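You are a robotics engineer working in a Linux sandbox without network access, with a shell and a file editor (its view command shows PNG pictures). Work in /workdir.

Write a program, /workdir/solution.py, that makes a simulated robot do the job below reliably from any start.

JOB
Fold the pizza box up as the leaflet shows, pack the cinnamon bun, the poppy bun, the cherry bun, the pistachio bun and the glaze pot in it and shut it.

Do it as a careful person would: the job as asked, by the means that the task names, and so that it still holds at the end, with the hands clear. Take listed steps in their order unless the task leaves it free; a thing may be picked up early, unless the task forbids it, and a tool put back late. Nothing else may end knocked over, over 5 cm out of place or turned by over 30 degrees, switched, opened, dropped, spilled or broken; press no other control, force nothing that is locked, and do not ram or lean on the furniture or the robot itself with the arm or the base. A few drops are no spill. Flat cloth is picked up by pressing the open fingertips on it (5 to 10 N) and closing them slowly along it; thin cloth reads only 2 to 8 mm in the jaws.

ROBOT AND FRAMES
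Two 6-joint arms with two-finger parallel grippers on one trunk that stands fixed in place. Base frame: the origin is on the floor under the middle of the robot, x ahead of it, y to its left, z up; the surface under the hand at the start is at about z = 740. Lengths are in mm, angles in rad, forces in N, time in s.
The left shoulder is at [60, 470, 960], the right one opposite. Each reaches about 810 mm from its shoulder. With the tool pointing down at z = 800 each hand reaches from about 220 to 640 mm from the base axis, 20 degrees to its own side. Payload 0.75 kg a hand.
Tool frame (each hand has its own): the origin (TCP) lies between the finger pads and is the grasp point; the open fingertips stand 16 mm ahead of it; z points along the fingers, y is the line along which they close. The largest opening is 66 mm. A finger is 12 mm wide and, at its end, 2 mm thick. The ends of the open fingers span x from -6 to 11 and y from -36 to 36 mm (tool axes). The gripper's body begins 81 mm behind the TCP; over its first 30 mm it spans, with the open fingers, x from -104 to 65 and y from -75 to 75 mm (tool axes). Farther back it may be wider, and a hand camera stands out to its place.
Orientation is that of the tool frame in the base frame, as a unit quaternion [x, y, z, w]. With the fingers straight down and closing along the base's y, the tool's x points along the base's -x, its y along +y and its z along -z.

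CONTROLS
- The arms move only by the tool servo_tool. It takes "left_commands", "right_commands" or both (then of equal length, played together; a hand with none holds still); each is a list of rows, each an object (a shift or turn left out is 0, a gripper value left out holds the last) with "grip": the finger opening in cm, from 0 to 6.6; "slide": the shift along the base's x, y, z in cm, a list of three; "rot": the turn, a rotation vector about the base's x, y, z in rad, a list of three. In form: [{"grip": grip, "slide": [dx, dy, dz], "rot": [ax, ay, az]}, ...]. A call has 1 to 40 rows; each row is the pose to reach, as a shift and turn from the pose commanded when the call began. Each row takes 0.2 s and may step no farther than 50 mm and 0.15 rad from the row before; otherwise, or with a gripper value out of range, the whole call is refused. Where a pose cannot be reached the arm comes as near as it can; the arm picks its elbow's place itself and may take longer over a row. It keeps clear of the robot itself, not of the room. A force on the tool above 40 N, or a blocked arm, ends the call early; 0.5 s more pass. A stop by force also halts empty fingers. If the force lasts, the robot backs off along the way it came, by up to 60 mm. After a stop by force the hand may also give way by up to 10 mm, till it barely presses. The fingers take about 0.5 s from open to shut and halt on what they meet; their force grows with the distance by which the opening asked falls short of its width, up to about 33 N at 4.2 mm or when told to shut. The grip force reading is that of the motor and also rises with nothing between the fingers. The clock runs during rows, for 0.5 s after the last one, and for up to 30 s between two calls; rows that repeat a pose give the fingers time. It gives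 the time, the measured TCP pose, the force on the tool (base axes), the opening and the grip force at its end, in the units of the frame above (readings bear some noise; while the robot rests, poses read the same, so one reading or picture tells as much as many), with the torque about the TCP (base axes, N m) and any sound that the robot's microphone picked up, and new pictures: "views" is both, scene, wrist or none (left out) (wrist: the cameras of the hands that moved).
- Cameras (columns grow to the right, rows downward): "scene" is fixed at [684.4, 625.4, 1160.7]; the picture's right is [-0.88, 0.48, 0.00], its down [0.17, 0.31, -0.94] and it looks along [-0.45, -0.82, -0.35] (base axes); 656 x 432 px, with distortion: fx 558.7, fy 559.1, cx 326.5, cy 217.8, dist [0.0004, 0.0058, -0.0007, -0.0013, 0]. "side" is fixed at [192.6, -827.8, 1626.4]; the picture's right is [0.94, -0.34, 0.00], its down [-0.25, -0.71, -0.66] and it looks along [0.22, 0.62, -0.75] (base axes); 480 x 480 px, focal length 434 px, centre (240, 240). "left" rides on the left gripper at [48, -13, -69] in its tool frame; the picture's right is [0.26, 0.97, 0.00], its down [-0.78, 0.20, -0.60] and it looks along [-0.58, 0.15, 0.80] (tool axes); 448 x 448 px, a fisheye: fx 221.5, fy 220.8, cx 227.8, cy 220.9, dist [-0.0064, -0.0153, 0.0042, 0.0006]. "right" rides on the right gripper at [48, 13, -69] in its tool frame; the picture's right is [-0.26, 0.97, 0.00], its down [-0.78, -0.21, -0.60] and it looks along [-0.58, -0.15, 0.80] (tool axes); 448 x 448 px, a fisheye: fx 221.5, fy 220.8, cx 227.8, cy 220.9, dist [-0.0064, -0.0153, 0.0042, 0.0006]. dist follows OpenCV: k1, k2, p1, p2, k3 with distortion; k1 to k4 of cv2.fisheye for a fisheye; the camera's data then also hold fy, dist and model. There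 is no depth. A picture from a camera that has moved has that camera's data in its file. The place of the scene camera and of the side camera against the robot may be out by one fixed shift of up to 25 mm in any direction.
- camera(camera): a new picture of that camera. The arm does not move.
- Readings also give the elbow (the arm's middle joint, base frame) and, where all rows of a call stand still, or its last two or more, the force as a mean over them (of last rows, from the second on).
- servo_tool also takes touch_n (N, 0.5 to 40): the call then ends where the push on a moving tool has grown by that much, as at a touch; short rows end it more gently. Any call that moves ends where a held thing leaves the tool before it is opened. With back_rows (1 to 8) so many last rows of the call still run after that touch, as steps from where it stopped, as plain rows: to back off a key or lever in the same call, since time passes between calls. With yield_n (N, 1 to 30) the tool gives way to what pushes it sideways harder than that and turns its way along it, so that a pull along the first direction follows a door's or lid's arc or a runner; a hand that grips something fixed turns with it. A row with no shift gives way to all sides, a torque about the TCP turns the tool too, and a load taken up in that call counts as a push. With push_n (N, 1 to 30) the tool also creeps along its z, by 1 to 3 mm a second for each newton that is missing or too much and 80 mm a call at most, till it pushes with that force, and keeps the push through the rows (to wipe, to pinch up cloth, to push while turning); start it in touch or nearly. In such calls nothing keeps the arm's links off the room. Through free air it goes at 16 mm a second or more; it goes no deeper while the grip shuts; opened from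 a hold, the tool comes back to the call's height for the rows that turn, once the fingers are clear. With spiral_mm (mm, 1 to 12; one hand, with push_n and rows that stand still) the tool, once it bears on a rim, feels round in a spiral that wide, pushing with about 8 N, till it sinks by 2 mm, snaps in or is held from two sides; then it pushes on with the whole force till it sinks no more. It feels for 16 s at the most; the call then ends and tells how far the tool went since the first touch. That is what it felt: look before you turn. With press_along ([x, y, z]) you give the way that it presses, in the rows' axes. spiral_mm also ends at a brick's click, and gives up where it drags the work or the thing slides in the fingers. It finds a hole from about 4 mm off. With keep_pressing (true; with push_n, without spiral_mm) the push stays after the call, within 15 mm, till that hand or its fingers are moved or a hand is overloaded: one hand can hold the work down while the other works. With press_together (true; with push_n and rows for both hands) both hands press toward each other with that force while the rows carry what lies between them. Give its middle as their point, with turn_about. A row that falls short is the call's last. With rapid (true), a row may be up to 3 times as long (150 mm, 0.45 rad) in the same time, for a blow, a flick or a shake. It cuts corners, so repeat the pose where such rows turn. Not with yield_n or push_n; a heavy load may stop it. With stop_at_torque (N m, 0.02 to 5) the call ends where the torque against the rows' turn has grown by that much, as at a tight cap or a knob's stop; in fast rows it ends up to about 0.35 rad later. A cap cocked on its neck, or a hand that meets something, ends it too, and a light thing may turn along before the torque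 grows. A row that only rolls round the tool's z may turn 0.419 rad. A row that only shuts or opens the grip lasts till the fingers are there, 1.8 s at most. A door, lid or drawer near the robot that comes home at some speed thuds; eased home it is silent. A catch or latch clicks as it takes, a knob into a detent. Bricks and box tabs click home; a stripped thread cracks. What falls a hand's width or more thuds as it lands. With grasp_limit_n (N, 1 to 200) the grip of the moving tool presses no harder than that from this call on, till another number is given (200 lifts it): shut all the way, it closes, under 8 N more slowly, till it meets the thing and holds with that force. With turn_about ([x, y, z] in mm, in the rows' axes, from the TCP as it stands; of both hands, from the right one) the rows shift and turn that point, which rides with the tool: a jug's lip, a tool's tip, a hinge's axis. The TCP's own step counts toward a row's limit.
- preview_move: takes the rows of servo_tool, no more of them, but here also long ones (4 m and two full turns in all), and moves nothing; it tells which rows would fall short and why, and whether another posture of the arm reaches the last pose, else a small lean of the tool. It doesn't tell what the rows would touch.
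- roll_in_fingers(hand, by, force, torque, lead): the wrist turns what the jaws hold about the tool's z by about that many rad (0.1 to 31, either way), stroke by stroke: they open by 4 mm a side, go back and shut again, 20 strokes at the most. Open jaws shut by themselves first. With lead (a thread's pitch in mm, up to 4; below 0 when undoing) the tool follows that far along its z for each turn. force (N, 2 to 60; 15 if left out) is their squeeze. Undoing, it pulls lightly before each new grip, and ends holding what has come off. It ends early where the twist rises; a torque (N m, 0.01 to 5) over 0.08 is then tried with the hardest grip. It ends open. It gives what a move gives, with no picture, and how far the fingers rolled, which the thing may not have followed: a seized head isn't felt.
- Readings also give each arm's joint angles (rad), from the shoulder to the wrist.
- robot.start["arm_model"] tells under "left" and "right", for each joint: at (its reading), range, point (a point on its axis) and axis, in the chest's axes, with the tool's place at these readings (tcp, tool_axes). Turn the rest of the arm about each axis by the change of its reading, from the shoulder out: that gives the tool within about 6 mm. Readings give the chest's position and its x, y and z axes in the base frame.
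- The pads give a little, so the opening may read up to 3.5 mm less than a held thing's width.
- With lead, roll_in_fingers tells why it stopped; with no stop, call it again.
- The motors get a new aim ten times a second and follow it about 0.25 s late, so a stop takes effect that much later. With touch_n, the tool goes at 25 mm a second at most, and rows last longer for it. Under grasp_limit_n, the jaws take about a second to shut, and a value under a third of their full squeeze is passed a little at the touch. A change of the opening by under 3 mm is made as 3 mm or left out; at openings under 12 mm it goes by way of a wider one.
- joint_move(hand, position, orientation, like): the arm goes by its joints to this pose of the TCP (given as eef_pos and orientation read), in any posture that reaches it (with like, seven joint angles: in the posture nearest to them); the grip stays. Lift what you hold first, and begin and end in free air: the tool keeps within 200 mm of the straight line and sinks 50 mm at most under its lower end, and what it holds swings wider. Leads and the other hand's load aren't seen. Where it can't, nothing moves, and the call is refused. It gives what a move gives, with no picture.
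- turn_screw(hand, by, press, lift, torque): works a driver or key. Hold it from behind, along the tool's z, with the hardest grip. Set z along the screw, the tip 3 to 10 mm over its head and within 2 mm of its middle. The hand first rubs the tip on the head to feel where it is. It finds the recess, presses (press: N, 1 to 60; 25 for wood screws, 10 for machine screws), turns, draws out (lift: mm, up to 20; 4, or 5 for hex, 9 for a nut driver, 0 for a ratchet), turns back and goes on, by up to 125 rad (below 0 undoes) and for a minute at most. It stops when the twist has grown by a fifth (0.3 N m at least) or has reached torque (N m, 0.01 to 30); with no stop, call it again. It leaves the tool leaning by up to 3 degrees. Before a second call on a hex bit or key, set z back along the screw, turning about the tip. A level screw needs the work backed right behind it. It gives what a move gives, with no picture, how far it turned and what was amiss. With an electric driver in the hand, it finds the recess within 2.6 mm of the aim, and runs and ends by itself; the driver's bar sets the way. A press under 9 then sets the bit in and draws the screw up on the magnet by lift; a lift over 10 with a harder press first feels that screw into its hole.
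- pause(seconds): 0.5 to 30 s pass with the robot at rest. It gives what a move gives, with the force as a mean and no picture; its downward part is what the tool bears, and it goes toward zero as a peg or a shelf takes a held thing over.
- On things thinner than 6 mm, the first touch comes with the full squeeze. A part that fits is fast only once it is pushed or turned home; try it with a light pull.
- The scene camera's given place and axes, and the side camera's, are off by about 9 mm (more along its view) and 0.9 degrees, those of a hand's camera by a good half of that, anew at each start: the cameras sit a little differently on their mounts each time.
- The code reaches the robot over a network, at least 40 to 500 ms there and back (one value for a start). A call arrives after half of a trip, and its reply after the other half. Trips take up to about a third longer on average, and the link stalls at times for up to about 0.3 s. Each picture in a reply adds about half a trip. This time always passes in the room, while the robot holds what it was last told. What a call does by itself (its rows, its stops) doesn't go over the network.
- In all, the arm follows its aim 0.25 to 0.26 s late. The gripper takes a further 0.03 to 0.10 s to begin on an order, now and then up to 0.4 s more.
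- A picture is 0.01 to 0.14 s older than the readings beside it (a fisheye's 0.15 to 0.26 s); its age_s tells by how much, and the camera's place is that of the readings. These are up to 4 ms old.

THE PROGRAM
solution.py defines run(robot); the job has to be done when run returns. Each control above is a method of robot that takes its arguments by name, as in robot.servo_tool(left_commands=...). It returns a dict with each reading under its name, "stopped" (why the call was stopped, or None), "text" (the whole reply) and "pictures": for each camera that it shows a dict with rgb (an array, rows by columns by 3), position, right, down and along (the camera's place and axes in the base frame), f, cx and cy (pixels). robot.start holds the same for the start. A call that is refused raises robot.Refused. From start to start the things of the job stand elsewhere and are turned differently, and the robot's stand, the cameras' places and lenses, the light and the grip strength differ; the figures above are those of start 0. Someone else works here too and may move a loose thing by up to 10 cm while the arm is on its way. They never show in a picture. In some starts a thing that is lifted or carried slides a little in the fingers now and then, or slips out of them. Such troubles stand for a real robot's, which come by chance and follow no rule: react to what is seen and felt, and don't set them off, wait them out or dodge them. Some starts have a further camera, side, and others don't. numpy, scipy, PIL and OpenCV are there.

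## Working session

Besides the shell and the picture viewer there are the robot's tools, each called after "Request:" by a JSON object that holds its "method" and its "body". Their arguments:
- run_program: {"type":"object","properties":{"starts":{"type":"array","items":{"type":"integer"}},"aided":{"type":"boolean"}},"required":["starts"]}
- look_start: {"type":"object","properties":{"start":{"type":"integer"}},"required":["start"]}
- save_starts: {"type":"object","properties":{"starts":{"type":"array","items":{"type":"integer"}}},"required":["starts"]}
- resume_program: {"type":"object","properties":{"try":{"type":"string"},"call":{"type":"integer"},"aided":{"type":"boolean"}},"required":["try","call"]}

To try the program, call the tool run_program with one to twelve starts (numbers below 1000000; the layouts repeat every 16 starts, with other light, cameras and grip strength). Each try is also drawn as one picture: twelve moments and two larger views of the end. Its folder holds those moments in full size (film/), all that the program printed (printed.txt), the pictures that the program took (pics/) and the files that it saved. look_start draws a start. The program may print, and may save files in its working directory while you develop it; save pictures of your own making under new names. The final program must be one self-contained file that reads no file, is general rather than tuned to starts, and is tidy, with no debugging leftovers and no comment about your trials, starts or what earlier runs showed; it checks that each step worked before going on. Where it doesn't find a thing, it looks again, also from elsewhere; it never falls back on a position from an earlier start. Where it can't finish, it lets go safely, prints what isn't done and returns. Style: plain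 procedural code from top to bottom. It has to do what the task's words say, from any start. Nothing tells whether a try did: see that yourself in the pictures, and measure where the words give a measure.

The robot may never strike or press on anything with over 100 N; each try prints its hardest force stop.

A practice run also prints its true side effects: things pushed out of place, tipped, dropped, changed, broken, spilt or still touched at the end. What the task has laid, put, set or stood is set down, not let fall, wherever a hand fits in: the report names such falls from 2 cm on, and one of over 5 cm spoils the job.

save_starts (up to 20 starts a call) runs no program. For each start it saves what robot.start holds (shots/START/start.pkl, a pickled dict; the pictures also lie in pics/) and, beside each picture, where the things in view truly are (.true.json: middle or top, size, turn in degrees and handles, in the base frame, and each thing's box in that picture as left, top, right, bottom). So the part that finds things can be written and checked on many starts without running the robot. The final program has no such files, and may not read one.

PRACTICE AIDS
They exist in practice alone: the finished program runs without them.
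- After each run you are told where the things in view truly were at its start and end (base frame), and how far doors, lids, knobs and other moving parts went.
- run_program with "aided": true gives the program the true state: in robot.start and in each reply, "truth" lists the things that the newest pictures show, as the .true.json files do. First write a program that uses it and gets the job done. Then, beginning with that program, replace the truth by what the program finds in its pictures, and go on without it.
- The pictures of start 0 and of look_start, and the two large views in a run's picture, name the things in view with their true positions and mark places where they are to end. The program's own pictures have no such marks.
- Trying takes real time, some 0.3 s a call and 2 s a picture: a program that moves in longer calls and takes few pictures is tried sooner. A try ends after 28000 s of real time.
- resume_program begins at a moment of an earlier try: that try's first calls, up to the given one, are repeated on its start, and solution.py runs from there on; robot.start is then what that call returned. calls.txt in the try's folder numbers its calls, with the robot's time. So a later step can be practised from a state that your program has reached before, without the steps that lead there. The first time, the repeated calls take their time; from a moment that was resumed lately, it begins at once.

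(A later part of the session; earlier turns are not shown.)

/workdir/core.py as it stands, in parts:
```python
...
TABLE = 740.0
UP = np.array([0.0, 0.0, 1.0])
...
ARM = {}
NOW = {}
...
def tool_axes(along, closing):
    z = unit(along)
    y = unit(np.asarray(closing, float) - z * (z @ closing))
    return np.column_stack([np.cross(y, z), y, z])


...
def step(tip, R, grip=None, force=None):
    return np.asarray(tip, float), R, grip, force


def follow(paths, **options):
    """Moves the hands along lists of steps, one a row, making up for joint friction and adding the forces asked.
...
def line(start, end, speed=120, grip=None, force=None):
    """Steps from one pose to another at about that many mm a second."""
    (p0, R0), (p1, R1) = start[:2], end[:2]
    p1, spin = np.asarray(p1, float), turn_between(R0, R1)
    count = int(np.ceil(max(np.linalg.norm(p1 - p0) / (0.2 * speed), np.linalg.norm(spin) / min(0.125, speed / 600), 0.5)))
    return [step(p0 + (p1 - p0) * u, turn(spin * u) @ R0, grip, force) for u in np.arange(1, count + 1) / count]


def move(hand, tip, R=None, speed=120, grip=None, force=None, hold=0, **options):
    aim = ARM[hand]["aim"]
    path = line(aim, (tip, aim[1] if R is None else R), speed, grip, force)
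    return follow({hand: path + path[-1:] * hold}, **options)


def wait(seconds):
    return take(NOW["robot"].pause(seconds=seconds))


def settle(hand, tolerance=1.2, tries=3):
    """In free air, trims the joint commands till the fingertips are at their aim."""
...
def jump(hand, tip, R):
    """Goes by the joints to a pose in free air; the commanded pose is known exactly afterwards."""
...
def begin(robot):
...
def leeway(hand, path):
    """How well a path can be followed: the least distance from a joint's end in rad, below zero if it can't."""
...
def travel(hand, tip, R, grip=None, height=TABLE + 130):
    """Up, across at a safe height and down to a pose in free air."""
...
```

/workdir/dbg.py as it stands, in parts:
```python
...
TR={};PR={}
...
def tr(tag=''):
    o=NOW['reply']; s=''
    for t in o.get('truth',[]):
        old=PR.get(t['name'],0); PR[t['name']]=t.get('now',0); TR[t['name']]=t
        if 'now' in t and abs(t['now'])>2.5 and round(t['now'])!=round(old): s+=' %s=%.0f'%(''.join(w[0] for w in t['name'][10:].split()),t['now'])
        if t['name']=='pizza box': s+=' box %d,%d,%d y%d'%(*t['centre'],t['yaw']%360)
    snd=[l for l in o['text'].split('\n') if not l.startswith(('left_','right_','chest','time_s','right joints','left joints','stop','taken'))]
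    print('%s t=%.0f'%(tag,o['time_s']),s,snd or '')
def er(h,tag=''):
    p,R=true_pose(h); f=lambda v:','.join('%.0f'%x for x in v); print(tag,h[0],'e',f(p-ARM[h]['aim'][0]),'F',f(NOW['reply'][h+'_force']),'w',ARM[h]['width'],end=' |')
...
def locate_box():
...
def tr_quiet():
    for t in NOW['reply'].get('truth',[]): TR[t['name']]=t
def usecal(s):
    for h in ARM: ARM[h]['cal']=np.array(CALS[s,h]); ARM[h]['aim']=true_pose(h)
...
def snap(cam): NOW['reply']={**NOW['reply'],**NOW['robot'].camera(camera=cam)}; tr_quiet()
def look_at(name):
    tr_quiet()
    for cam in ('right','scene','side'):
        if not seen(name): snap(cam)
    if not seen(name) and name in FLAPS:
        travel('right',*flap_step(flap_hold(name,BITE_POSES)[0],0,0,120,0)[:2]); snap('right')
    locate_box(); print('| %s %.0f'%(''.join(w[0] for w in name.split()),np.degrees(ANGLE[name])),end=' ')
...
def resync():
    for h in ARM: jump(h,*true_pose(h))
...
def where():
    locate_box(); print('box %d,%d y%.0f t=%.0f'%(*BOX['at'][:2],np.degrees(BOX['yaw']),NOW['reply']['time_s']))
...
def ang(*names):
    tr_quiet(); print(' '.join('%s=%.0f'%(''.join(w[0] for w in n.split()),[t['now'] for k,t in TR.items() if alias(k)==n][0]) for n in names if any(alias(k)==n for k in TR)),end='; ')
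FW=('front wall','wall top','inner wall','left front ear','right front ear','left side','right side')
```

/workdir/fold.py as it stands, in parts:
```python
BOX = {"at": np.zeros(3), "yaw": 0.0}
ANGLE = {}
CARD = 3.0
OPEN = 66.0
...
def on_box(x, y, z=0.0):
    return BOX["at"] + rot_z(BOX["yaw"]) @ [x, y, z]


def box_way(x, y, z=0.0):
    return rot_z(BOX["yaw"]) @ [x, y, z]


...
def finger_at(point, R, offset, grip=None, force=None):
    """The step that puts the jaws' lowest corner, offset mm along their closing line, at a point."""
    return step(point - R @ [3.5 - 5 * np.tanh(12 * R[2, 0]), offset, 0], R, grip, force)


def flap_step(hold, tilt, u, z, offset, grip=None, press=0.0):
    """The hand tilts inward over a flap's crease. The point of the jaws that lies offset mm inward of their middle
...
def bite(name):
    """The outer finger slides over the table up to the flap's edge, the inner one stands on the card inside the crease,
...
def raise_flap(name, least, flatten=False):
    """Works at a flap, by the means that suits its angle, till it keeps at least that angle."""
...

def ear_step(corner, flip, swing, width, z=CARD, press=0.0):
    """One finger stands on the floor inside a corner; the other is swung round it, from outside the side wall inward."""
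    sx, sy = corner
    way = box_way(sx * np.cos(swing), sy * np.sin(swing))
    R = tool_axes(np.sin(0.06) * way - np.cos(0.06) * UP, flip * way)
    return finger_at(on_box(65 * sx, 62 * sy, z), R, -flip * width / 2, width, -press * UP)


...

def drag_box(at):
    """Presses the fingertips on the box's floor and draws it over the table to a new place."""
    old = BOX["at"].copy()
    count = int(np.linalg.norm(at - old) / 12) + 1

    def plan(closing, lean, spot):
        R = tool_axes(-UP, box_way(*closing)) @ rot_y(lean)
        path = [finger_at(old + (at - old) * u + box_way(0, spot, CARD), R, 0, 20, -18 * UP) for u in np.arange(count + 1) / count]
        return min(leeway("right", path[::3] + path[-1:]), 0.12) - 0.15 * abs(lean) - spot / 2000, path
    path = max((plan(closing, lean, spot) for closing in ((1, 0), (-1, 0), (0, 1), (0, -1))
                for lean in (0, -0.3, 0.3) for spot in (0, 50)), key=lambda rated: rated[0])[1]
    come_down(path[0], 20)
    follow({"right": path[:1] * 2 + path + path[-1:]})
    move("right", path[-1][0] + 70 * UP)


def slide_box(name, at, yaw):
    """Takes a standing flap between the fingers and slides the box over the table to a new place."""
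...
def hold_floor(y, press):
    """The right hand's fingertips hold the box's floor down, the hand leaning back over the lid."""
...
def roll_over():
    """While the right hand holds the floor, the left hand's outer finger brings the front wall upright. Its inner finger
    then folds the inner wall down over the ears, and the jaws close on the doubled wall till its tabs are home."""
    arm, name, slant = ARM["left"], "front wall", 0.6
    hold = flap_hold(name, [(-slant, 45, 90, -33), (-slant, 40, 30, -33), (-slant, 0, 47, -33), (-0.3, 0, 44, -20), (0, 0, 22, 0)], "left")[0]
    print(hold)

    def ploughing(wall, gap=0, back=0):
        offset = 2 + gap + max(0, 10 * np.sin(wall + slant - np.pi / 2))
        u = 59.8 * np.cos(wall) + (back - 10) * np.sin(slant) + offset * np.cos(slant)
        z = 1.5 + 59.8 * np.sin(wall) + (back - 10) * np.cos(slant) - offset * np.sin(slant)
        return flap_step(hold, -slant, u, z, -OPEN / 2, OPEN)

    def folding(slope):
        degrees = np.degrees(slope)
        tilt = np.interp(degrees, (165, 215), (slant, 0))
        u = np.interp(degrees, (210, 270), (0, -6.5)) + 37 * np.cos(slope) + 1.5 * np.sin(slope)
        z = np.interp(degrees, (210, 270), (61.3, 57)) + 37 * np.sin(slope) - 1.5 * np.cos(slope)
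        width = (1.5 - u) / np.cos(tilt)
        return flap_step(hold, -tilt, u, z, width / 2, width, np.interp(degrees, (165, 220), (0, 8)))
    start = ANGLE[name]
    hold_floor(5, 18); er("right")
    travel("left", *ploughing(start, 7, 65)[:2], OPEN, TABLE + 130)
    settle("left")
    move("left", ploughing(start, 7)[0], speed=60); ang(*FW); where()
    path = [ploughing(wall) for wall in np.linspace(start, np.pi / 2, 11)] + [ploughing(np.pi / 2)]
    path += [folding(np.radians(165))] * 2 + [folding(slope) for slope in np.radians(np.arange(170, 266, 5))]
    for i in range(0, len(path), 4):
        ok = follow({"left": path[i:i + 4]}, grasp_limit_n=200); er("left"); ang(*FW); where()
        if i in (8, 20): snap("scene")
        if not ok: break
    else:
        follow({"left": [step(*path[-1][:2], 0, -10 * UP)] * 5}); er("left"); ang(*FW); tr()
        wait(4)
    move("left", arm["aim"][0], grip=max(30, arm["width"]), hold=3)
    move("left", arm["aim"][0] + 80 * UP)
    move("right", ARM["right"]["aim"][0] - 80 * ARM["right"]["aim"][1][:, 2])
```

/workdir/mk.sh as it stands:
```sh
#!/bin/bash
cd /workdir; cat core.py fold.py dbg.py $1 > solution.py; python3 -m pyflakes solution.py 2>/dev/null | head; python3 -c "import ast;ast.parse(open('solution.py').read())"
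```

Request:
{"method": "resume_program", "body": {"try": "037_start3", "call": 108, "aided": true}}

```text
start 3: the program ran to its end; ended at 393 s after 64 calls; force stops 1, the hardest at 40 N; side effects: none; picture: runs/039_start3/film.png
truly, at the start (base frame, mm): pizza box middle [392.0, -210.0, 741.0], turned -167.0 degrees; cinnamon bun middle [327.0, 106.0, 762.0]; pizza box inside top [392.0, -212.0, 743.0], turned -167.0 degrees; poppy bun middle [328.0, 196.0, 762.0]; cherry bun middle [418.0, 105.0, 762.0]; pistachio bun middle [418.0, 195.0, 762.0]; glaze pot middle [507.0, 105.0, 764.0], turned -90.0 degrees; dark serving board middle [418.0, 150.0, 745.0], turned -90.0 degrees; pizza box right side middle [277.0, -237.0, 741.0], turned to 0.0 degrees (shut 90.0, open 0.0); pizza box right front ear middle [249.0, -118.0, 741.0], turned to -0.0 degrees (shut 90.0, open 0.0); pizza box inner wall middle [350.0, -33.0, 741.0], turned to 0.0 degrees (shut 90.0, open 0.0); pizza box front wall middle [364.0, -90.0, 741.0], turned to -0.0 degrees (shut 90.0, open 0.0); pizza box wall top middle [357.0, -61.0, 741.0], turned to -0.0 degrees (shut 90.0, open 0.0); pizza box right back ear middle [305.0, -357.0, 741.0], turned to 0.0 degrees (shut 90.0, open 0.0); pizza box left front ear middle [479.0, -64.0, 741.0], turned to -0.0 degrees (shut 90.0, open 0.0); pizza box left side middle [507.0, -183.0, 741.0], turned to 0.0 degrees (shut 90.0, open 0.0)
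truly, at the end (base frame, mm): pizza box middle [366.0, -346.0, 742.0], turned 136.0 degrees; cinnamon bun middle [327.0, 106.0, 762.0]; pizza box inside top [364.0, -348.0, 743.0], turned 136.0 degrees; poppy bun middle [328.0, 196.0, 762.0]; cherry bun middle [418.0, 105.0, 762.0]; pistachio bun middle [418.0, 195.0, 762.0]; glaze pot middle [507.0, 105.0, 764.0], turned -90.0 degrees; pizza box right front ear middle [384.0, -228.0, 774.0], turned to 80.3 degrees (shut 90.0, open 0.0); pizza box front wall middle [451.0, -258.0, 742.0], turned to 0.0 degrees (shut 90.0, open 0.0); pizza box right side middle [296.0, -278.0, 768.0], turned to 77.3 degrees (shut 90.0, open 0.0); pizza box wall top middle [472.0, -236.0, 742.0], turned to 1.1 degrees (shut 90.0, open 0.0); pizza box left front ear middle [485.0, -323.0, 773.0], turned to 76.0 degrees (shut 90.0, open 0.0); pizza box inner wall middle [493.0, -215.0, 742.0], turned to 0.2 degrees (shut 90.0, open 0.0); pizza box left side middle [435.0, -414.0, 768.0], turned to 77.9 degrees (shut 90.0, open 0.0); pizza box right back ear middle [210.0, -366.0, 767.0], turned to -1.1 degrees (shut 90.0, open 0.0); pizza box back wall middle [280.0, -435.0, 742.0], turned to -0.0 degrees (shut 90.0, open 0.0)
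truly, parts that move: pizza box right side turns from 90 (shut) to 0 (open) degrees: 0 at the start, 0 to 142.7 on the way, 77.3 at the end; pizza box right front ear turns from 90 (shut) to 0 (open) degrees: -0 at the start, -14.2 to 137.2 on the way, 80.3 at the end; pizza box inner wall turns from 90 (shut) to 0 (open) degrees: 0 at the start, 0 to 0.3 on the way, 0.2 at the end; pizza box front wall turns from 90 (shut) to 0 (open) degrees: -0 at the start, -1.4 to 0.9 on the way, 0 at the end; pizza box wall top turns from 90 (shut) to 0 (open) degrees: -0 at the start, -0 to 1.7 on the way, 1.1 at the end; pizza box right back ear turns from 90 (shut) to 0 (open) degrees: 0 at the start, -14.3 to 0.1 on the way, -1.1 at the end; pizza box left front ear turns from 90 (shut) to 0 (open) degrees: -0 at the start, -23.6 to 130.7 on the way, 76 at the end; pizza box left side turns from 90 (shut) to 0 (open) degrees: 0 at the start, 0 to 146.6 on the way, 77.9 at the end
box 416,-272 y179 t=258
| rs 82 r2.0=90 o=138 SHORT ['stopped in row 10 (right hand): the force on the tool passed its limit at 40 N (the readings are from after the stop); the commanded pose is now the m']
f=138 rs=84 lfe=-1 rfe=-1 lbe=-1 rbe=-1; box 428,-272 y178 t=288
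| ls 83 r2.0=90 o=138 f=147 ls=87 lfe=-7 rfe=-1 lbe=-7 rbe=-1; box 421,-272 y177 t=321
| lfe -7 1
33 r e -2,-1,-0 F -4,-3,19 w 65.2 |lfe=-7 ls=87; box 421,-272 y177 t=329
45 r e -2,-1,-0 F -7,-5,18 w 65.2 |lfe=-7 ls=87; box 421,-272 y177 t=330
57 r e -2,-1,-0 F 6,3,18 w 65.5 |lfe=3 ls=92; box 421,-272 y177 t=332
69 r e -1,0,-1 F 10,7,20 w 61.6 |lfe=22 ls=95; box 421,-272 y177 t=333
81 r e -0,2,-0 F 10,7,18 w 51.5 |lfe=43 ls=92; box 420,-276 y180 t=335
93 r e 2,4,1 F 16,12,14 w 42.0 |lfe=71 ls=88; box 420,-276 y180 t=336
105 r e 1,4,0 F 12,11,13 w 32.2 |lfe=89 ls=83; box 420,-276 y180 t=338
117 r e -1,3,-0 F 6,7,14 w 22.7 |lfe=104 ls=80; box 419,-277 y180 t=339
129 r e -0,4,-1 F 6,8,18 w 12.3 |lfe=119 ls=79; box 419,-277 y180 t=341
141 r e -3,4,-0 F -6,1,17 w 3.9 |lfe=131 ls=79; box 419,-279 y181 t=343
lfe=77 ls=78; box 420,-283 y180 t=353
| rfe -1 1
33 r e 0,-2,0 F -7,-7,18 w 65.5 |rfe=-1 rs=83; box 420,-283 y180 t=364
45 r e 0,-2,-0 F -5,-6,17 w 65.8 |rfe=2 rs=83; box 420,-283 y180 t=365
57 r e 0,-3,-0 F -4,-6,18 w 65.8 |rfe=9 rs=94; box 420,-283 y180 t=366
69 r e -2,-1,-0 F -8,-7,20 w 63.3 |rfe=12 rs=104; box 420,-283 y180 t=368
81 r e -1,-2,-0 F -0,-2,21 w 54.9 |rfe=14 rs=102; box 410,-301 y167 t=370
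93 r e -0,0,1 F 5,5,18 w 47.0 |rfe=24 rs=97; box 379,-326 y144 t=377
105 r e -3,6,-0 F 8,13,13 w 32.5 |rfe=85 rs=85; box 370,-332 y137 t=379
117 r e -2,7,-0 F 6,12,15 w 23.2 |rfe=104 rs=80; box 369,-335 y137 t=380
129 r e 0,7,-0 F 7,10,11 w 12.9 |rfe=122 rs=78; box 369,-337 y136 t=382
141 r e 1,5,-0 F 11,12,12 w 2.8 |rfe=137 rs=77; box 368,-340 y136 t=383
rfe=80 rs=77; box 366,-346 y136 t=393
```

```bash
cd /workdir
python3 - <<'E'
s=open('fold.py').read()
a=s.index('def ear_step('); b=s.index('def drag_box(')
new='''def ear_step(corner, flip, degrees, width, z=CARD, press=0.0):
    """One finger stands on the floor inside a corner; the other is swung round it, from outside the side wall inward.
    The hand first leans back, so that the standing finger props the side wall, and at the end away from that wall."""
    sx, sy = corner

    def ahead(a):
        return box_way(-sx * np.sin(np.radians(a)), sy * np.cos(np.radians(a)))
    way, bias = ahead(degrees - 90), 0.08 * flip * sx * sy
    lean = np.interp(degrees, (75, 150), (-0.1, 0.27)) + bias
    upright = np.interp(-bias, (-0.1, 0.27), (75, 150))
    R = tool_axes(0.06 * way - np.tan(lean) * ahead(degrees) - UP, flip * way)
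    point = on_box(65.5 * sx, 51.7 * sy, z) - 5 * (1 - np.tanh(12 * lean)) * ahead(upright)
    return finger_at(point, R, -flip * width / 2, width if width > 3 else 0, -press * UP)


EAR_SWEEP = [(a, np.interp(a, (66, 80, 95, 120, 135, 150), (66, 57, 44, 25, 14, 2))) for a in range(30, 151, 6)]


def ear_hold(corner):
    return max((leeway("right", [ear_step(corner, flip, *EAR_SWEEP[0], 75)] + [ear_step(corner, flip, *s) for s in EAR_SWEEP[::2]]), flip)
               for flip in (1, -1))[::-1]


def fold_ear(corner):
    arm = ARM["right"]
    flip, room = ear_hold(corner)
    travel("right", *ear_step(corner, flip, *EAR_SWEEP[0], 75)[:2], OPEN, TABLE + 90)
    settle("right")
    follow({"right": line(arm["aim"], ear_step(corner, flip, *EAR_SWEEP[0]), 70) + [ear_step(corner, flip, *EAR_SWEEP[0], press=18)] * 2})
    for i in range(0, len(EAR_SWEEP), 4):
        follow({"right": [ear_step(corner, flip, *s, press=20) for s in EAR_SWEEP[i:i + 4]]}, grasp_limit_n=200); earnote(corner)
    wait(5); earnote(corner)
    follow({"right": [ear_step(corner, flip, *s, press=12) for s in ((144, 11), (138, 19), (132, 27), (126, 34), (120, 41), (114, 47), (108, 53))]})
    move("right", arm["aim"][0] + 75 * UP)


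'''
open('fold.py','w').write(s[:a]+new+s[b:])
open('dbg.py','a').write('''def earnote(c):
    tr_quiet(); s='right' if c[0]>0 else 'left'; e='front' if c[1]<0 else 'back'
    print('%.0f/%.0f'%(TR['pizza box %s %s ear'%(s,e)]['now'],TR['pizza box %s side'%s]['now']),end=' ')
''')
E
cat > tmp/t.py <<'E'
exec(open('core.py').read()+open('fold.py').read()+open('dbg.py').read())
for h in ('left','right'): ARM[h]={'cal':np.zeros(15)}
for at in ((415,-270),(400,-270),(430,-270),(415,-300),(415,-240)):
    BOX['at']=np.array([*at,TABLE]); BOX['yaw']=np.pi
    print(at,[ (c,[round(leeway("right", [ear_step(c, f, *EAR_SWEEP[0], 75)] + [ear_step(c, f, *s) for s in EAR_SWEEP[::2]]),2) for f in (1,-1)]) for c in ((-1,-1),(1,-1),(1,1),(-1,1))])
for c in ((-1,-1),(1,-1)):
  for f in (1,-1):
    sx,sy=c; R=ear_step(c,f,60,66)[1]; print(c,f,R[:,0]@box_way(-sx*np.sin(1.05),sy*np.cos(1.05)),f*sx*sy)
E
python3 tmp/t.py; grep -n " 3[12][0-9]\.[0-9] s" runs/039_start3/calls.txt
```

```text
(415, -270) [((-1, -1), [np.float64(0.3), -1.0]), ((1, -1), [np.float64(0.16), -1.0]), ((1, 1), [-1.0, np.float64(0.15)]), ((-1, 1), [-1.0, np.float64(0.45)])]
(400, -270) [((-1, -1), [np.float64(0.27), -1.0]), ((1, -1), [np.float64(0.14), -1.0]), ((1, 1), [-1.0, np.float64(0.13)]), ((-1, 1), [-1.0, np.float64(0.42)])]
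(430, -270) [((-1, -1), [np.float64(0.29), -1.0]), ((1, -1), [np.float64(0.19), -1.0]), ((1, 1), [-1.0, np.float64(0.17)]), ((-1, 1), [-1.0, np.float64(0.42)])]
(415, -300) [((-1, -1), [np.float64(0.29), -1.0]), ((1, -1), [np.float64(0.12), -1.0]), ((1, 1), [-1.0, np.float64(0.11)]), ((-1, 1), [-1.0, np.float64(0.41)])]
(415, -240) [((-1, -1), [np.float64(0.28), -1.0]), ((1, -1), [np.float64(0.21), -1.0]), ((1, 1), [-1.0, np.float64(0.2)]), ((-1, 1), [-1.0, np.float64(0.44)])]
(-1, -1) 1 0.9997960805948453 1
(-1, -1) -1 -0.9838398293745528 -1
(1, -1) 1 -0.983839829374553 -1
(1, -1) -1 0.9997960805948454 1
133:133 310.3 s servo_tool
134:134 316.1 s pause
135:135 319.2 s servo_tool
136:136 320.6 s servo_tool
137:137 321.7 s servo_tool
138:138 324.4 s joint_move
139:139 325.4 s servo_tool
140:140 327.9 s servo_tool
141:141 329.1 s servo_tool
```

```bash
cd /workdir && cat > tmp/r.py <<'E'
def run(robot):
    begin(robot); usecal(3); resync(); snap('scene'); snap('right'); locate_box(); where()
    for c,n in (((-1,-1),'left front ear'),((1,-1),'right front ear'),((1,1),'right back ear'),((-1,1),'left back ear')):
        look_at(n); fold_ear(c); ang('left side','right side',n); where()
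    raise_flap('inner wall',np.radians(82)); ang(*FW); where()
    for i in range(5):
        look_at('front wall')
        if ANGLE['front wall']>np.radians(35): break
        bite('front wall'); ang(*FW); where()
    snap('scene')
E
./mk.sh tmp/r.py
```

```text
(no output)
```

Request:
{"method": "resume_program", "body": {"try": "039_start3", "call": 136, "aided": true}}

```text
start 3: the program ran to its end; ended at 635 s after 134 calls; force stops 1, the hardest at 40 N; side effects: none; picture: runs/040_start3/film.png
truly, at the start (base frame, mm): pizza box middle [392.0, -210.0, 741.0], turned -167.0 degrees; cinnamon bun middle [327.0, 106.0, 762.0]; pizza box inside top [392.0, -212.0, 743.0], turned -167.0 degrees; poppy bun middle [328.0, 196.0, 762.0]; cherry bun middle [418.0, 105.0, 762.0]; pistachio bun middle [418.0, 195.0, 762.0]; glaze pot middle [507.0, 105.0, 764.0], turned -90.0 degrees; dark serving board middle [418.0, 150.0, 745.0], turned -90.0 degrees; pizza box right side middle [277.0, -237.0, 741.0], turned to 0.0 degrees (shut 90.0, open 0.0); pizza box right front ear middle [249.0, -118.0, 741.0], turned to -0.0 degrees (shut 90.0, open 0.0); pizza box inner wall middle [350.0, -33.0, 741.0], turned to 0.0 degrees (shut 90.0, open 0.0); pizza box front wall middle [364.0, -90.0, 741.0], turned to -0.0 degrees (shut 90.0, open 0.0); pizza box wall top middle [357.0, -61.0, 741.0], turned to -0.0 degrees (shut 90.0, open 0.0); pizza box right back ear middle [305.0, -357.0, 741.0], turned to 0.0 degrees (shut 90.0, open 0.0); pizza box left front ear middle [479.0, -64.0, 741.0], turned to -0.0 degrees (shut 90.0, open 0.0); pizza box left side middle [507.0, -183.0, 741.0], turned to 0.0 degrees (shut 90.0, open 0.0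)
truly, at the end (base frame, mm): pizza box middle [403.0, -329.0, 741.0], turned 177.0 degrees; cinnamon bun middle [327.0, 106.0, 762.0]; pizza box inside top [403.0, -331.0, 743.0], turned 177.0 degrees; poppy bun middle [328.0, 196.0, 762.0]; cherry bun middle [418.0, 105.0, 762.0]; pistachio bun middle [418.0, 195.0, 762.0]; glaze pot middle [507.0, 105.0, 764.0], turned -90.0 degrees; pizza box inner wall middle [409.0, -213.0, 806.0], turned to 82.7 degrees (shut 90.0, open 0.0); pizza box wall top middle [410.0, -197.0, 785.0], turned to 1.5 degrees (shut 90.0, open 0.0); pizza box front wall middle [409.0, -216.0, 762.0], turned to 50.2 degrees (shut 90.0, open 0.0); pizza box left front ear middle [473.0, -237.0, 771.0], turned to 84.5 degrees (shut 90.0, open 0.0); pizza box right front ear middle [342.0, -231.0, 772.0], turned to 85.8 degrees (shut 90.0, open 0.0); pizza box left side middle [497.0, -334.0, 768.0], turned to 84.0 degrees (shut 90.0, open 0.0); pizza box right side middle [308.0, -324.0, 768.0], turned to 82.3 degrees (shut 90.0, open 0.0); pizza box left back ear middle [463.0, -429.0, 771.0], turned to 84.1 degrees (shut 90.0, open 0.0); pizza box right back ear middle [332.0, -422.0, 772.0], turned to 83.4 degrees (shut 90.0, open 0.0)
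truly, parts that move: pizza box right side turns from 90 (shut) to 0 (open) degrees: 0 at the start, 0 to 142.7 on the way, 82.3 at the end; pizza box right front ear turns from 90 (shut) to 0 (open) degrees: -0 at the start, -14.2 to 145.4 on the way, 85.8 at the end; pizza box inner wall turns from 90 (shut) to 0 (open) degrees: 0 at the start, 0 to 140.1 on the way, 82.7 at the end; pizza box front wall turns from 90 (shut) to 0 (open) degrees: -0 at the start, -0.1 to 90.5 on the way, 50.2 at the end; pizza box wall top turns from 90 (shut) to 0 (open) degrees: -0 at the start, -0.3 to 7.6 on the way, 1.5 at the end; pizza box right back ear turns from 90 (shut) to 0 (open) degrees: 0 at the start, -14.3 to 143.5 on the way, 83.4 at the end; pizza box left front ear turns from 90 (shut) to 0 (open) degrees: -0 at the start, -23.6 to 143.3 on the way, 84.5 at the end; pizza box left side turns from 90 (shut) to 0 (open) degrees: 0 at the start, 0 to 146.6 on the way, 84 at the end
box 421,-272 y177 t=323
| lfe -7 -7/87 32/92 92/90 119/88 140/87 143/87 143/87 ls=85 rs=84 lfe=85; box 422,-276 y179 t=352
| rfe -1 -1/84 29/89 90/87 123/85 142/84 145/84 145/84 ls=85 rs=83 rfe=86; box 415,-279 y177 t=382
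| rbe -1 -1/83 26/90 83/90 118/86 139/85 144/85 143/85 ls=85 rs=83 rbe=84; box 411,-274 y179 t=410
| lbe -7 -7/85 39/91 94/89 120/88 140/87 144/87 144/87 ls=86 rs=83 lbe=85; box 414,-272 y177 t=440
| iw -0 g1.7 c-6 g0.7 t-0=36 | iw 12 c-1 t-1=64 | iw 30 r2.0=91 o=146 | iw 84 fw=1 wt=1 iw=83 lfe=84 rfe=85 ls=86 rs=83; box 407,-293 y177 t=542
| fw 1 g0.4 c-1 g0.7 t-6=34 fw=13 wt=2 iw=83 lfe=84 rfe=85 ls=86 rs=83; box 405,-304 y177 t=579
| fw 13 c-3 t-4=56 fw=29 wt=2 iw=83 lfe=84 rfe=85 ls=85 rs=83; box 403,-315 y177 t=611
| fw 29 c-11 t-15=90 fw=50 wt=2 iw=83 lfe=84 rfe=86 ls=84 rs=82; box 403,-329 y177 t=635
| fw 50
```

```bash
cd /workdir
tail -3 runs/040_start3/calls.txt; cat > tmp/r.py <<'E'
def run(robot):
    begin(robot); usecal(3); resync(); snap('scene'); snap('right'); locate_box(); ang(*FW); where()
    slide_box('right side',np.array([400,-75,TABLE]),np.pi); ang(*FW); where()
    roll_over(); ang(*FW); where()
    snap('scene'); snap('left')
E
./mk.sh tmp/r.py
```

```text
268 633.2 s servo_tool
269 634.6 s servo_tool
270 635.0 s camera
```

Request:
{"method": "resume_program", "body": {"try": "040_start3", "call": 269, "aided": true}}

```text
start 3: the program ran to its end; ended at 702 s after 40 calls; force stops 0; side effects: none; picture: runs/041_start3/film.png
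truly, at the start (base frame, mm): pizza box middle [392.0, -210.0, 741.0], turned -167.0 degrees; cinnamon bun middle [327.0, 106.0, 762.0]; pizza box inside top [392.0, -212.0, 743.0], turned -167.0 degrees; poppy bun middle [328.0, 196.0, 762.0]; cherry bun middle [418.0, 105.0, 762.0]; pistachio bun middle [418.0, 195.0, 762.0]; glaze pot middle [507.0, 105.0, 764.0], turned -90.0 degrees; dark serving board middle [418.0, 150.0, 745.0], turned -90.0 degrees; pizza box right side middle [277.0, -237.0, 741.0], turned to 0.0 degrees (shut 90.0, open 0.0); pizza box right front ear middle [249.0, -118.0, 741.0], turned to -0.0 degrees (shut 90.0, open 0.0); pizza box inner wall middle [350.0, -33.0, 741.0], turned to 0.0 degrees (shut 90.0, open 0.0); pizza box front wall middle [364.0, -90.0, 741.0], turned to -0.0 degrees (shut 90.0, open 0.0); pizza box wall top middle [357.0, -61.0, 741.0], turned to -0.0 degrees (shut 90.0, open 0.0); pizza box right back ear middle [305.0, -357.0, 741.0], turned to 0.0 degrees (shut 90.0, open 0.0); pizza box left front ear middle [479.0, -64.0, 741.0], turned to -0.0 degrees (shut 90.0, open 0.0); pizza box left side middle [507.0, -183.0, 741.0], turned to 0.0 degrees (shut 90.0, open 0.0)
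truly, at the end (base frame, mm): pizza box middle [399.0, -83.0, 741.0], turned 178.0 degrees; cinnamon bun middle [327.0, 106.0, 762.0]; pizza box inside top [399.0, -85.0, 743.0], turned 178.0 degrees; poppy bun middle [328.0, 196.0, 762.0]; cherry bun middle [418.0, 105.0, 762.0]; pistachio bun middle [418.0, 195.0, 762.0]; glaze pot middle [507.0, 105.0, 764.0], turned -90.0 degrees; pizza box inner wall middle [402.0, 22.0, 796.0], turned to 83.6 degrees (shut 90.0, open 0.0); pizza box wall top middle [403.0, 47.0, 786.0], turned to 30.3 degrees (shut 90.0, open 0.0); pizza box front wall middle [402.0, 30.0, 762.0], turned to 51.3 degrees (shut 90.0, open 0.0); pizza box left back ear middle [460.0, -181.0, 769.0], turned to 84.1 degrees (shut 90.0, open 0.0); pizza box right back ear middle [331.0, -178.0, 771.0], turned to 83.4 degrees (shut 90.0, open 0.0); pizza box left front ear middle [465.0, 10.0, 769.0], turned to 85.1 degrees (shut 90.0, open 0.0); pizza box right front ear middle [337.0, 14.0, 771.0], turned to 85.7 degrees (shut 90.0, open 0.0); pizza box back wall middle [395.0, -207.0, 741.0], turned to 0.0 degrees (shut 90.0, open 0.0); pizza box left side middle [492.0, -86.0, 768.0], turned to 87.2 degrees (shut 90.0, open 0.0)
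truly, parts that move: pizza box right side turns from 90 (shut) to 0 (open) degrees: 0 at the start, 0 to 90.2 on the way, 84.4 at the end; pizza box right front ear turns from 90 (shut) to 0 (open) degrees: -0 at the start, -1.2 to 145.4 on the way, 85.7 at the end; pizza box inner wall turns from 90 (shut) to 0 (open) degrees: 0 at the start, 0 to 140.1 on the way, 83.6 at the end; pizza box front wall turns from 90 (shut) to 0 (open) degrees: -0 at the start, -0.1 to 90.6 on the way, 51.3 at the end; pizza box wall top turns from 90 (shut) to 0 (open) degrees: -0 at the start, -0.3 to 58.6 on the way, 30.3 at the end; pizza box right back ear turns from 90 (shut) to 0 (open) degrees: 0 at the start, -1.2 to 143.5 on the way, 83.4 at the end; pizza box left front ear turns from 90 (shut) to 0 (open) degrees: -0 at the start, -7.1 to 143.3 on the way, 85.1 at the end; pizza box left side turns from 90 (shut) to 0 (open) degrees: 0 at the start, 0 to 91.7 on the way, 87.2 at the end
fw=50 wt=2 iw=83 lfe=84 rfe=86 ls=84 rs=82; box 403,-329 y177 t=637
fw=50 wt=2 iw=83 lfe=84 rfe=86 ls=84 rs=82; box 400,-80 y178 t=654
('front wall', 1, 0, 0)
 r e 0,1,0 F -3,-2,16 w 39.8 |fw=50 wt=2 iw=83 lfe=84 rfe=86 ls=84 rs=82; box 401,-80 y178 t=671
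 l e -1,1,-2 F -8,9,2 w 66.1 |fw=59 wt=2 iw=83 lfe=84 rfe=86 ls=84 rs=82; box 401,-80 y178 t=673
 l e 0,3,-3 F -9,10,2 w 66.1 |fw=74 wt=2 iw=83 lfe=87 rfe=86 ls=84 rs=82; box 401,-80 y178 t=674
 l e 0,2,-2 F -10,12,4 w 66.1 |fw=88 wt=2 iw=83 lfe=89 rfe=89 ls=84 rs=82; box 401,-80 y178 t=676
 l e 2,4,-2 F -8,10,3 w 42.6 |fw=85 wt=2 iw=88 lfe=89 rfe=89 ls=84 rs=82; box 401,-80 y178 t=679
 l e 1,2,-3 F -9,13,4 w 39.5 |fw=86 wt=3 iw=105 lfe=89 rfe=90 ls=84 rs=82; box 401,-80 y178 t=680
 l e -0,2,-6 F -9,15,3 w 33.9 |fw=90 wt=6 iw=125 lfe=90 rfe=90 ls=85 rs=85; box 401,-79 y178 t=682
 l e -1,-2,-2 F 10,-16,8 w 28.0 |fw=90 wt=15 iw=127 lfe=90 rfe=90 ls=86 rs=86; box 401,-79 y178 t=685
 l e -1,-2,3 F 2,-6,6 w 19.3 |fw=90 wt=31 iw=125 lfe=90 rfe=90 ls=87 rs=87; box 401,-79 y178 t=687
 l e -1,-2,4 F 1,-3,5 w 14.6 |fw=90 wt=42 iw=124 lfe=90 rfe=90 ls=87 rs=87; box 401,-79 y178 t=689
 l e 0,1,2 F -6,6,6 w 8.7 |fw=91 wt=54 iw=123 lfe=90 rfe=90 ls=87 rs=87;  t=691  box 401,-79,741 y178 iw=123 wt=54 fw=91 lfe=90 rfe=90 rs=87 ls=87 lbe=84 rbe=83 
fw=51 wt=30 iw=84 lfe=85 rfe=86 ls=87 rs=87; box 399,-83 y178 t=701
```

```bash
cd /workdir
grep -n " 65[0-9]\.[0-9] s" runs/041_start3/calls.txt; python3 - <<'E'
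s=open('fold.py').read()
a=s.index('    for i in range(0, len(path), 4):\n        ok = follow({"left"')
s=s[:a]+'''    follow({"left": path}, grasp_limit_n=200)
    return hold
'''
s=s.replace("    print(hold)\n","").replace('hold_floor(5, 18); er("right")','hold_floor(5, 18)').replace('speed=60); ang(*FW); where()','speed=60)')
open('fold.py','w').write(s)
E
cat > tmp/r.py <<'E'
def run(robot):
    begin(robot); usecal(3); resync(); snap('scene'); snap('right'); locate_box(); ang(*FW); where()
    hold=roll_over(); er('left'); tr()
    def pin(z,grip,press,t=0): return flap_step(hold,t,-3.4-(z-22)*np.tan(t)*0,z,0,grip,press)
    for grip,limit in ((12,200),(0,8),(0,14)):
        follow({'left':[pin(30,14,0)]*4}); er('left','open'); tr()
        follow({'left':[pin(30,grip,0)]*6},grasp_limit_n=limit); er('left','shut'); tr()
        for z in (27,24,21):
            follow({'left':[pin(z,grip,20)]*3}); er('left',str(z)); print(NOW['reply']['left_gripper_force'],end=' '); tr()
    for t in (0.15,0.3,0.45):
        follow({'left':[pin(24,0,15,t)]*3},grasp_limit_n=200); er('left',str(t)); tr()
    snap('scene'); snap('left')
E
./mk.sh tmp/r.py
```

```text
278:278 650.6 s servo_tool
279:279 652.2 s servo_tool
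280:280 653.7 s servo_tool
281:281 654.9 s servo_tool
282:282 657.7 s joint_move
283:283 659.1 s servo_tool
```

Request:
{"method": "resume_program", "body": {"try": "041_start3", "call": 280, "aided": true}}

```text
start 3: the program crashed; ended at 714 s after 34 calls; force stops 0; side effects: bun box front is still touched; bun box inner is still touched; picture: runs/042_start3/film.png
truly, at the start (base frame, mm): pizza box middle [392.0, -210.0, 741.0], turned -167.0 degrees; cinnamon bun middle [327.0, 106.0, 762.0]; pizza box inside top [392.0, -212.0, 743.0], turned -167.0 degrees; poppy bun middle [328.0, 196.0, 762.0]; cherry bun middle [418.0, 105.0, 762.0]; pistachio bun middle [418.0, 195.0, 762.0]; glaze pot middle [507.0, 105.0, 764.0], turned -90.0 degrees; dark serving board middle [418.0, 150.0, 745.0], turned -90.0 degrees; pizza box right side middle [277.0, -237.0, 741.0], turned to 0.0 degrees (shut 90.0, open 0.0); pizza box right front ear middle [249.0, -118.0, 741.0], turned to -0.0 degrees (shut 90.0, open 0.0); pizza box inner wall middle [350.0, -33.0, 741.0], turned to 0.0 degrees (shut 90.0, open 0.0); pizza box front wall middle [364.0, -90.0, 741.0], turned to -0.0 degrees (shut 90.0, open 0.0); pizza box wall top middle [357.0, -61.0, 741.0], turned to -0.0 degrees (shut 90.0, open 0.0); pizza box right back ear middle [305.0, -357.0, 741.0], turned to 0.0 degrees (shut 90.0, open 0.0); pizza box left front ear middle [479.0, -64.0, 741.0], turned to -0.0 degrees (shut 90.0, open 0.0); pizza box left side middle [507.0, -183.0, 741.0], turned to 0.0 degrees (shut 90.0, open 0.0)
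truly, at the end (base frame, mm): pizza box middle [407.0, -79.0, 743.0], turned 178.0 degrees; cinnamon bun middle [327.0, 106.0, 762.0]; pizza box inside top [407.0, -81.0, 744.0], turned 178.0 degrees; poppy bun middle [328.0, 196.0, 762.0]; cherry bun middle [418.0, 105.0, 762.0]; pistachio bun middle [418.0, 195.0, 762.0]; glaze pot middle [507.0, 105.0, 764.0], turned -90.0 degrees; pizza box inner wall middle [410.0, 11.0, 774.0], turned to 119.6 degrees (shut 90.0, open 0.0); pizza box wall top middle [411.0, 13.0, 799.0], turned to 59.9 degrees (shut 90.0, open 0.0); pizza box front wall middle [411.0, 17.0, 771.0], turned to 90.5 degrees (shut 90.0, open 0.0); pizza box left front ear middle [474.0, 12.0, 771.0], turned to 90.0 degrees (shut 90.0, open 0.0); pizza box right front ear middle [347.0, 16.0, 772.0], turned to 90.0 degrees (shut 90.0, open 0.0); pizza box right side middle [315.0, -76.0, 769.0], turned to 87.9 degrees (shut 90.0, open 0.0); pizza box left side middle [500.0, -83.0, 769.0], turned to 88.0 degrees (shut 90.0, open 0.0); pizza box right back ear middle [341.0, -174.0, 769.0], turned to 83.3 degrees (shut 90.0, open 0.0); pizza box left back ear middle [467.0, -178.0, 769.0], turned to 84.1 degrees (shut 90.0, open 0.0)
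truly, parts that move: pizza box right side turns from 90 (shut) to 0 (open) degrees: 0 at the start, 0 to 87.9 on the way, 87.9 at the end; pizza box right front ear turns from 90 (shut) to 0 (open) degrees: -0 at the start, -0 to 90 on the way, 90 at the end; pizza box inner wall turns from 90 (shut) to 0 (open) degrees: 0 at the start, 0 to 126.5 on the way, 119.6 at the end; pizza box front wall turns from 90 (shut) to 0 (open) degrees: -0 at the start, -0 to 90.5 on the way, 90.5 at the end; pizza box wall top turns from 90 (shut) to 0 (open) degrees: -0 at the start, -0 to 59.9 on the way, 59.9 at the end; pizza box right back ear turns from 90 (shut) to 0 (open) degrees: 0 at the start, 0 to 83.4 on the way, 83.3 at the end; pizza box left front ear turns from 90 (shut) to 0 (open) degrees: -0 at the start, -0 to 90 on the way, 90 at the end; pizza box left side turns from 90 (shut) to 0 (open) degrees: 0 at the start, 0 to 88 on the way, 88 at the end
fw=50 wt=2 iw=83 lfe=84 rfe=86 rs=82; box 400,-80 y178 t=656
 l e 0,-4,12 F 0,-2,14 w 18.8 | t=685  box 401,-79,741 y178 wt=24 iw=126 fw=90 lfe=90 rfe=90 ls=86 rs=86 lbe=84 rbe=83 
open l e -2,-3,2 F 15,-22,-2 w 16.5 | t=686  box 401,-78,741 y178 wt=31 iw=125 ls=87 rs=87 
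shut l e -1,-2,3 F 8,-13,-4 w 14.6 | t=689  box 400,-78,741 y178 wt=36 
27 l e -1,-1,-2 F 4,-6,16 w 13.4 |7.9  t=691  box 400,-78,741 y178 wt=46 iw=124 
SHORT ['stopped in row 3 (left hand): the held thing left the tool; the commanded pose is now the measured one']
24 l e 0,0,0 F -5,6,-0 w 12.0 |1.5  t=692  box 400,-77,741 y178 iw=121 wt=55 ls=88 rs=88 
21 l e -3,3,-9 F -4,2,-1 w 12.3 |2.6  t=694  box 401,-75,742 y178 wt=54 
open l e -1,4,-9 F 3,-3,-13 w 12.9 | t=696  box 402,-74,744 y178 wt=52 
shut l e 0,4,-7 F 4,-5,-7 w 11.8 | t=698  box 403,-74,745 y178 iw=122 
27 l e -1,5,-9 F -8,9,2 w 9.5 |8.6  t=700  box 402,-74,742 y178 wt=56 
24 l e -1,5,-8 F -12,14,4 w 9.2 |7.2  t=702  box 402,-74,741 y178 iw=121 wt=58 
21 l e -1,5,-4 F -10,11,8 w 9.0 |7.2  t=703  box 402,-74,741 y178 iw=120 
open l e 3,1,0 F 8,-9,-10 w 12.9 | t=705  box 405,-75,745 y178 iw=123 wt=48 
shut l e 5,3,2 F -2,6,-5 w 9.2 | t=708  box 406,-76,746 y177 iw=122 wt=56 
27 l e 3,3,-3 F 8,-10,12 w 8.1 |22.3  t=710  box 405,-76,741 y178 iw=120 wt=59 
24 l e 3,3,-1 F -12,14,9 w 8.1 |22.2  t=711  box 405,-76,741 y178 
21 l e 3,3,2 F 1,0,16 w 8.1 |22.8  t=713  box 405,-76,741 y178 
0.15 l e 5,1,1 F -10,20,5 w 9.0 | t=714  box 407,-79,743 y178 wt=60 
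Traceback (most recent call last):
  File "solution.py", line 659, in run
    follow({'left':[pin(24,0,15,t)]*3},grasp_limit_n=200); er('left',str(t)); tr()
    ~~~~~~^^^^^^^^^^^^^^^^^^^^^^^^^^^^^^^^^^^^^^^^^^^^^^^
  File "solution.py", line 174, in follow
    raise Stuck("a place is out of the %s hand's reach" % hand)
<run_path>.Stuck: a place is out of the left hand's reach
```

```bash
cd /workdir && cat > tmp/r.py <<'E'
def run(robot):
    begin(robot); usecal(3); resync(); snap('scene'); snap('right'); locate_box(); ang(*FW); where()
    hold=roll_over()
    def pin(z,grip,press,t=0): return flap_step(hold,t,-3.4,z,0,grip,press)
    follow({'left':[pin(26,14,6)]*6}); follow({'left':[pin(24,9,6)]*6}); er('left'); tr(); locate_box()
    move("right", ARM["right"]["aim"][0] - 90 * ARM["right"]["aim"][1][:, 2],grip=0)
    best=[]
    for flip in (1,-1):
        R=tool_axes(box_way(-0.55,0,-1),flip*box_way(0,1))
        s=finger_at(on_box(76,-96.5+5.5,60),R,0,0); best.append((leeway('right',[s]),R[:,0]@box_way(-1,0),s))
    print([b[:2] for b in best]); s=max(best,key=lambda b:b[1])[2]
    move('right',on_box(76,20,120)); jump('right',s[0]+box_way(0,60,40),s[1]); move('right',s[0]+12*UP); settle('right'); er('right'); tr(); snap('scene'); snap('right')
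    for z,f in ((0,3),(-1,8),(-2,13),(-3,18),(-4,23),(-4,28),(-4,33)):
        ok=follow({'right':[step(s[0]+z*UP,s[1],0,-f*UP)]*4}); er('right',str(f)); er('left'); tr()
        if not ok: break
    snap('scene'); snap('right')
    move('right',s[0]+40*UP); tr()
    move('left',ARM['left']['aim'][0],grip=30,hold=4); tr(); move('left',ARM['left']['aim'][0]+80*UP); tr(); snap('scene')
E
./mk.sh tmp/r.py
```

```text
(no output)
```

Request:
{"method": "resume_program", "body": {"try": "041_start3", "call": 280, "aided": true}}

```text
start 3: the program ran to its end; ended at 712 s after 37 calls; force stops 0; side effects: none; picture: runs/043_start3/film.png
truly, at the start (base frame, mm): pizza box middle [392.0, -210.0, 741.0], turned -167.0 degrees; cinnamon bun middle [327.0, 106.0, 762.0]; pizza box inside top [392.0, -212.0, 743.0], turned -167.0 degrees; poppy bun middle [328.0, 196.0, 762.0]; cherry bun middle [418.0, 105.0, 762.0]; pistachio bun middle [418.0, 195.0, 762.0]; glaze pot middle [507.0, 105.0, 764.0], turned -90.0 degrees; dark serving board middle [418.0, 150.0, 745.0], turned -90.0 degrees; pizza box right side middle [277.0, -237.0, 741.0], turned to 0.0 degrees (shut 90.0, open 0.0); pizza box right front ear middle [249.0, -118.0, 741.0], turned to -0.0 degrees (shut 90.0, open 0.0); pizza box inner wall middle [350.0, -33.0, 741.0], turned to 0.0 degrees (shut 90.0, open 0.0); pizza box front wall middle [364.0, -90.0, 741.0], turned to -0.0 degrees (shut 90.0, open 0.0); pizza box wall top middle [357.0, -61.0, 741.0], turned to -0.0 degrees (shut 90.0, open 0.0); pizza box right back ear middle [305.0, -357.0, 741.0], turned to 0.0 degrees (shut 90.0, open 0.0); pizza box left front ear middle [479.0, -64.0, 741.0], turned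 to -0.0 degrees (shut 90.0, open 0.0); pizza box left side middle [507.0, -183.0, 741.0], turned to 0.0 degrees (shut 90.0, open 0.0)
truly, at the end (base frame, mm): pizza box middle [401.0, -85.0, 741.0], turned 177.0 degrees; cinnamon bun middle [327.0, 106.0, 762.0]; pizza box inside top [401.0, -87.0, 743.0], turned 177.0 degrees; poppy bun middle [328.0, 196.0, 762.0]; cherry bun middle [418.0, 105.0, 762.0]; pistachio bun middle [418.0, 195.0, 762.0]; glaze pot middle [507.0, 105.0, 764.0], turned -90.0 degrees; pizza box inner wall middle [406.0, 20.0, 796.0], turned to 83.3 degrees (shut 90.0, open 0.0); pizza box wall top middle [407.0, 45.0, 787.0], turned to 31.4 degrees (shut 90.0, open 0.0); pizza box right front ear middle [341.0, 13.0, 771.0], turned to 85.8 degrees (shut 90.0, open 0.0); pizza box front wall middle [407.0, 28.0, 762.0], turned to 51.7 degrees (shut 90.0, open 0.0); pizza box left front ear middle [469.0, 7.0, 769.0], turned to 85.1 degrees (shut 90.0, open 0.0); pizza box right side middle [307.0, -80.0, 768.0], turned to 84.5 degrees (shut 90.0, open 0.0); pizza box left side middle [493.0, -90.0, 768.0], turned to 87.2 degrees (shut 90.0, open 0.0); dark serving board middle [418.0, 150.0, 745.0], turned -90.0 degrees; pizza box right back ear middle [331.0, -178.0, 771.0], turned to 83.2 degrees (shut 90.0, open 0.0)
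truly, parts that move: pizza box right side turns from 90 (shut) to 0 (open) degrees: 0 at the start, 0 to 87.9 on the way, 84.5 at the end; pizza box right front ear turns from 90 (shut) to 0 (open) degrees: -0 at the start, -0 to 90 on the way, 85.8 at the end; pizza box inner wall turns from 90 (shut) to 0 (open) degrees: 0 at the start, 0 to 126.3 on the way, 83.3 at the end; pizza box front wall turns from 90 (shut) to 0 (open) degrees: -0 at the start, -0 to 90.5 on the way, 51.7 at the end; pizza box wall top turns from 90 (shut) to 0 (open) degrees: -0 at the start, -0 to 58.8 on the way, 31.4 at the end; pizza box right back ear turns from 90 (shut) to 0 (open) degrees: 0 at the start, 0 to 83.4 on the way, 83.2 at the end; pizza box left front ear turns from 90 (shut) to 0 (open) degrees: -0 at the start, -0 to 90 on the way, 85.1 at the end; pizza box left side turns from 90 (shut) to 0 (open) degrees: 0 at the start, 0 to 87.9 on the way, 87.2 at the end
fw=50 wt=2 iw=83 lfe=84 rfe=86 rs=82; box 400,-80 y178 t=656
 l e -0,-2,4 F -1,-0,14 w 10.9 | t=690  box 401,-79,741 y178 wt=49 iw=123 fw=90 lfe=90 rfe=90 ls=87 rs=87 lbe=84 rbe=83 
[(np.float64(0.02525404343801199), np.float64(0.8762159086766469)), (np.float64(0.38806072945096665), np.float64(-0.8762159086766469))]
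 r e -1,-1,-2 F 5,17,-5 w 0.0 | t=702  box 401,-78,741 y178 iw=120 wt=58 rs=88 ls=88 
3 r e -2,-1,-3 F -1,0,6 w 0.0 | l e -2,1,-6 F 5,-8,5 w 9.5 | t=704  box 401,-78,742 y178 wt=59 
SHORT ['stopped in row 1 (left hand): the held thing left the tool; the commanded pose is now the measured one']
8 r e 0,0,0 F 1,3,1 w 0.0 | l e -1,3,-7 F -6,7,0 w 9.8 | t=706  box 402,-76,742 y179 wt=57 
 t=708  box 402,-76,742 y179 wt=58 
 t=710  box 402,-71,742 y179 iw=111 fw=89 wt=43 
 t=712  box 401,-85,742 y177 iw=83 wt=31 rfe=86 fw=53 lfe=86 rs=86 ls=87
```

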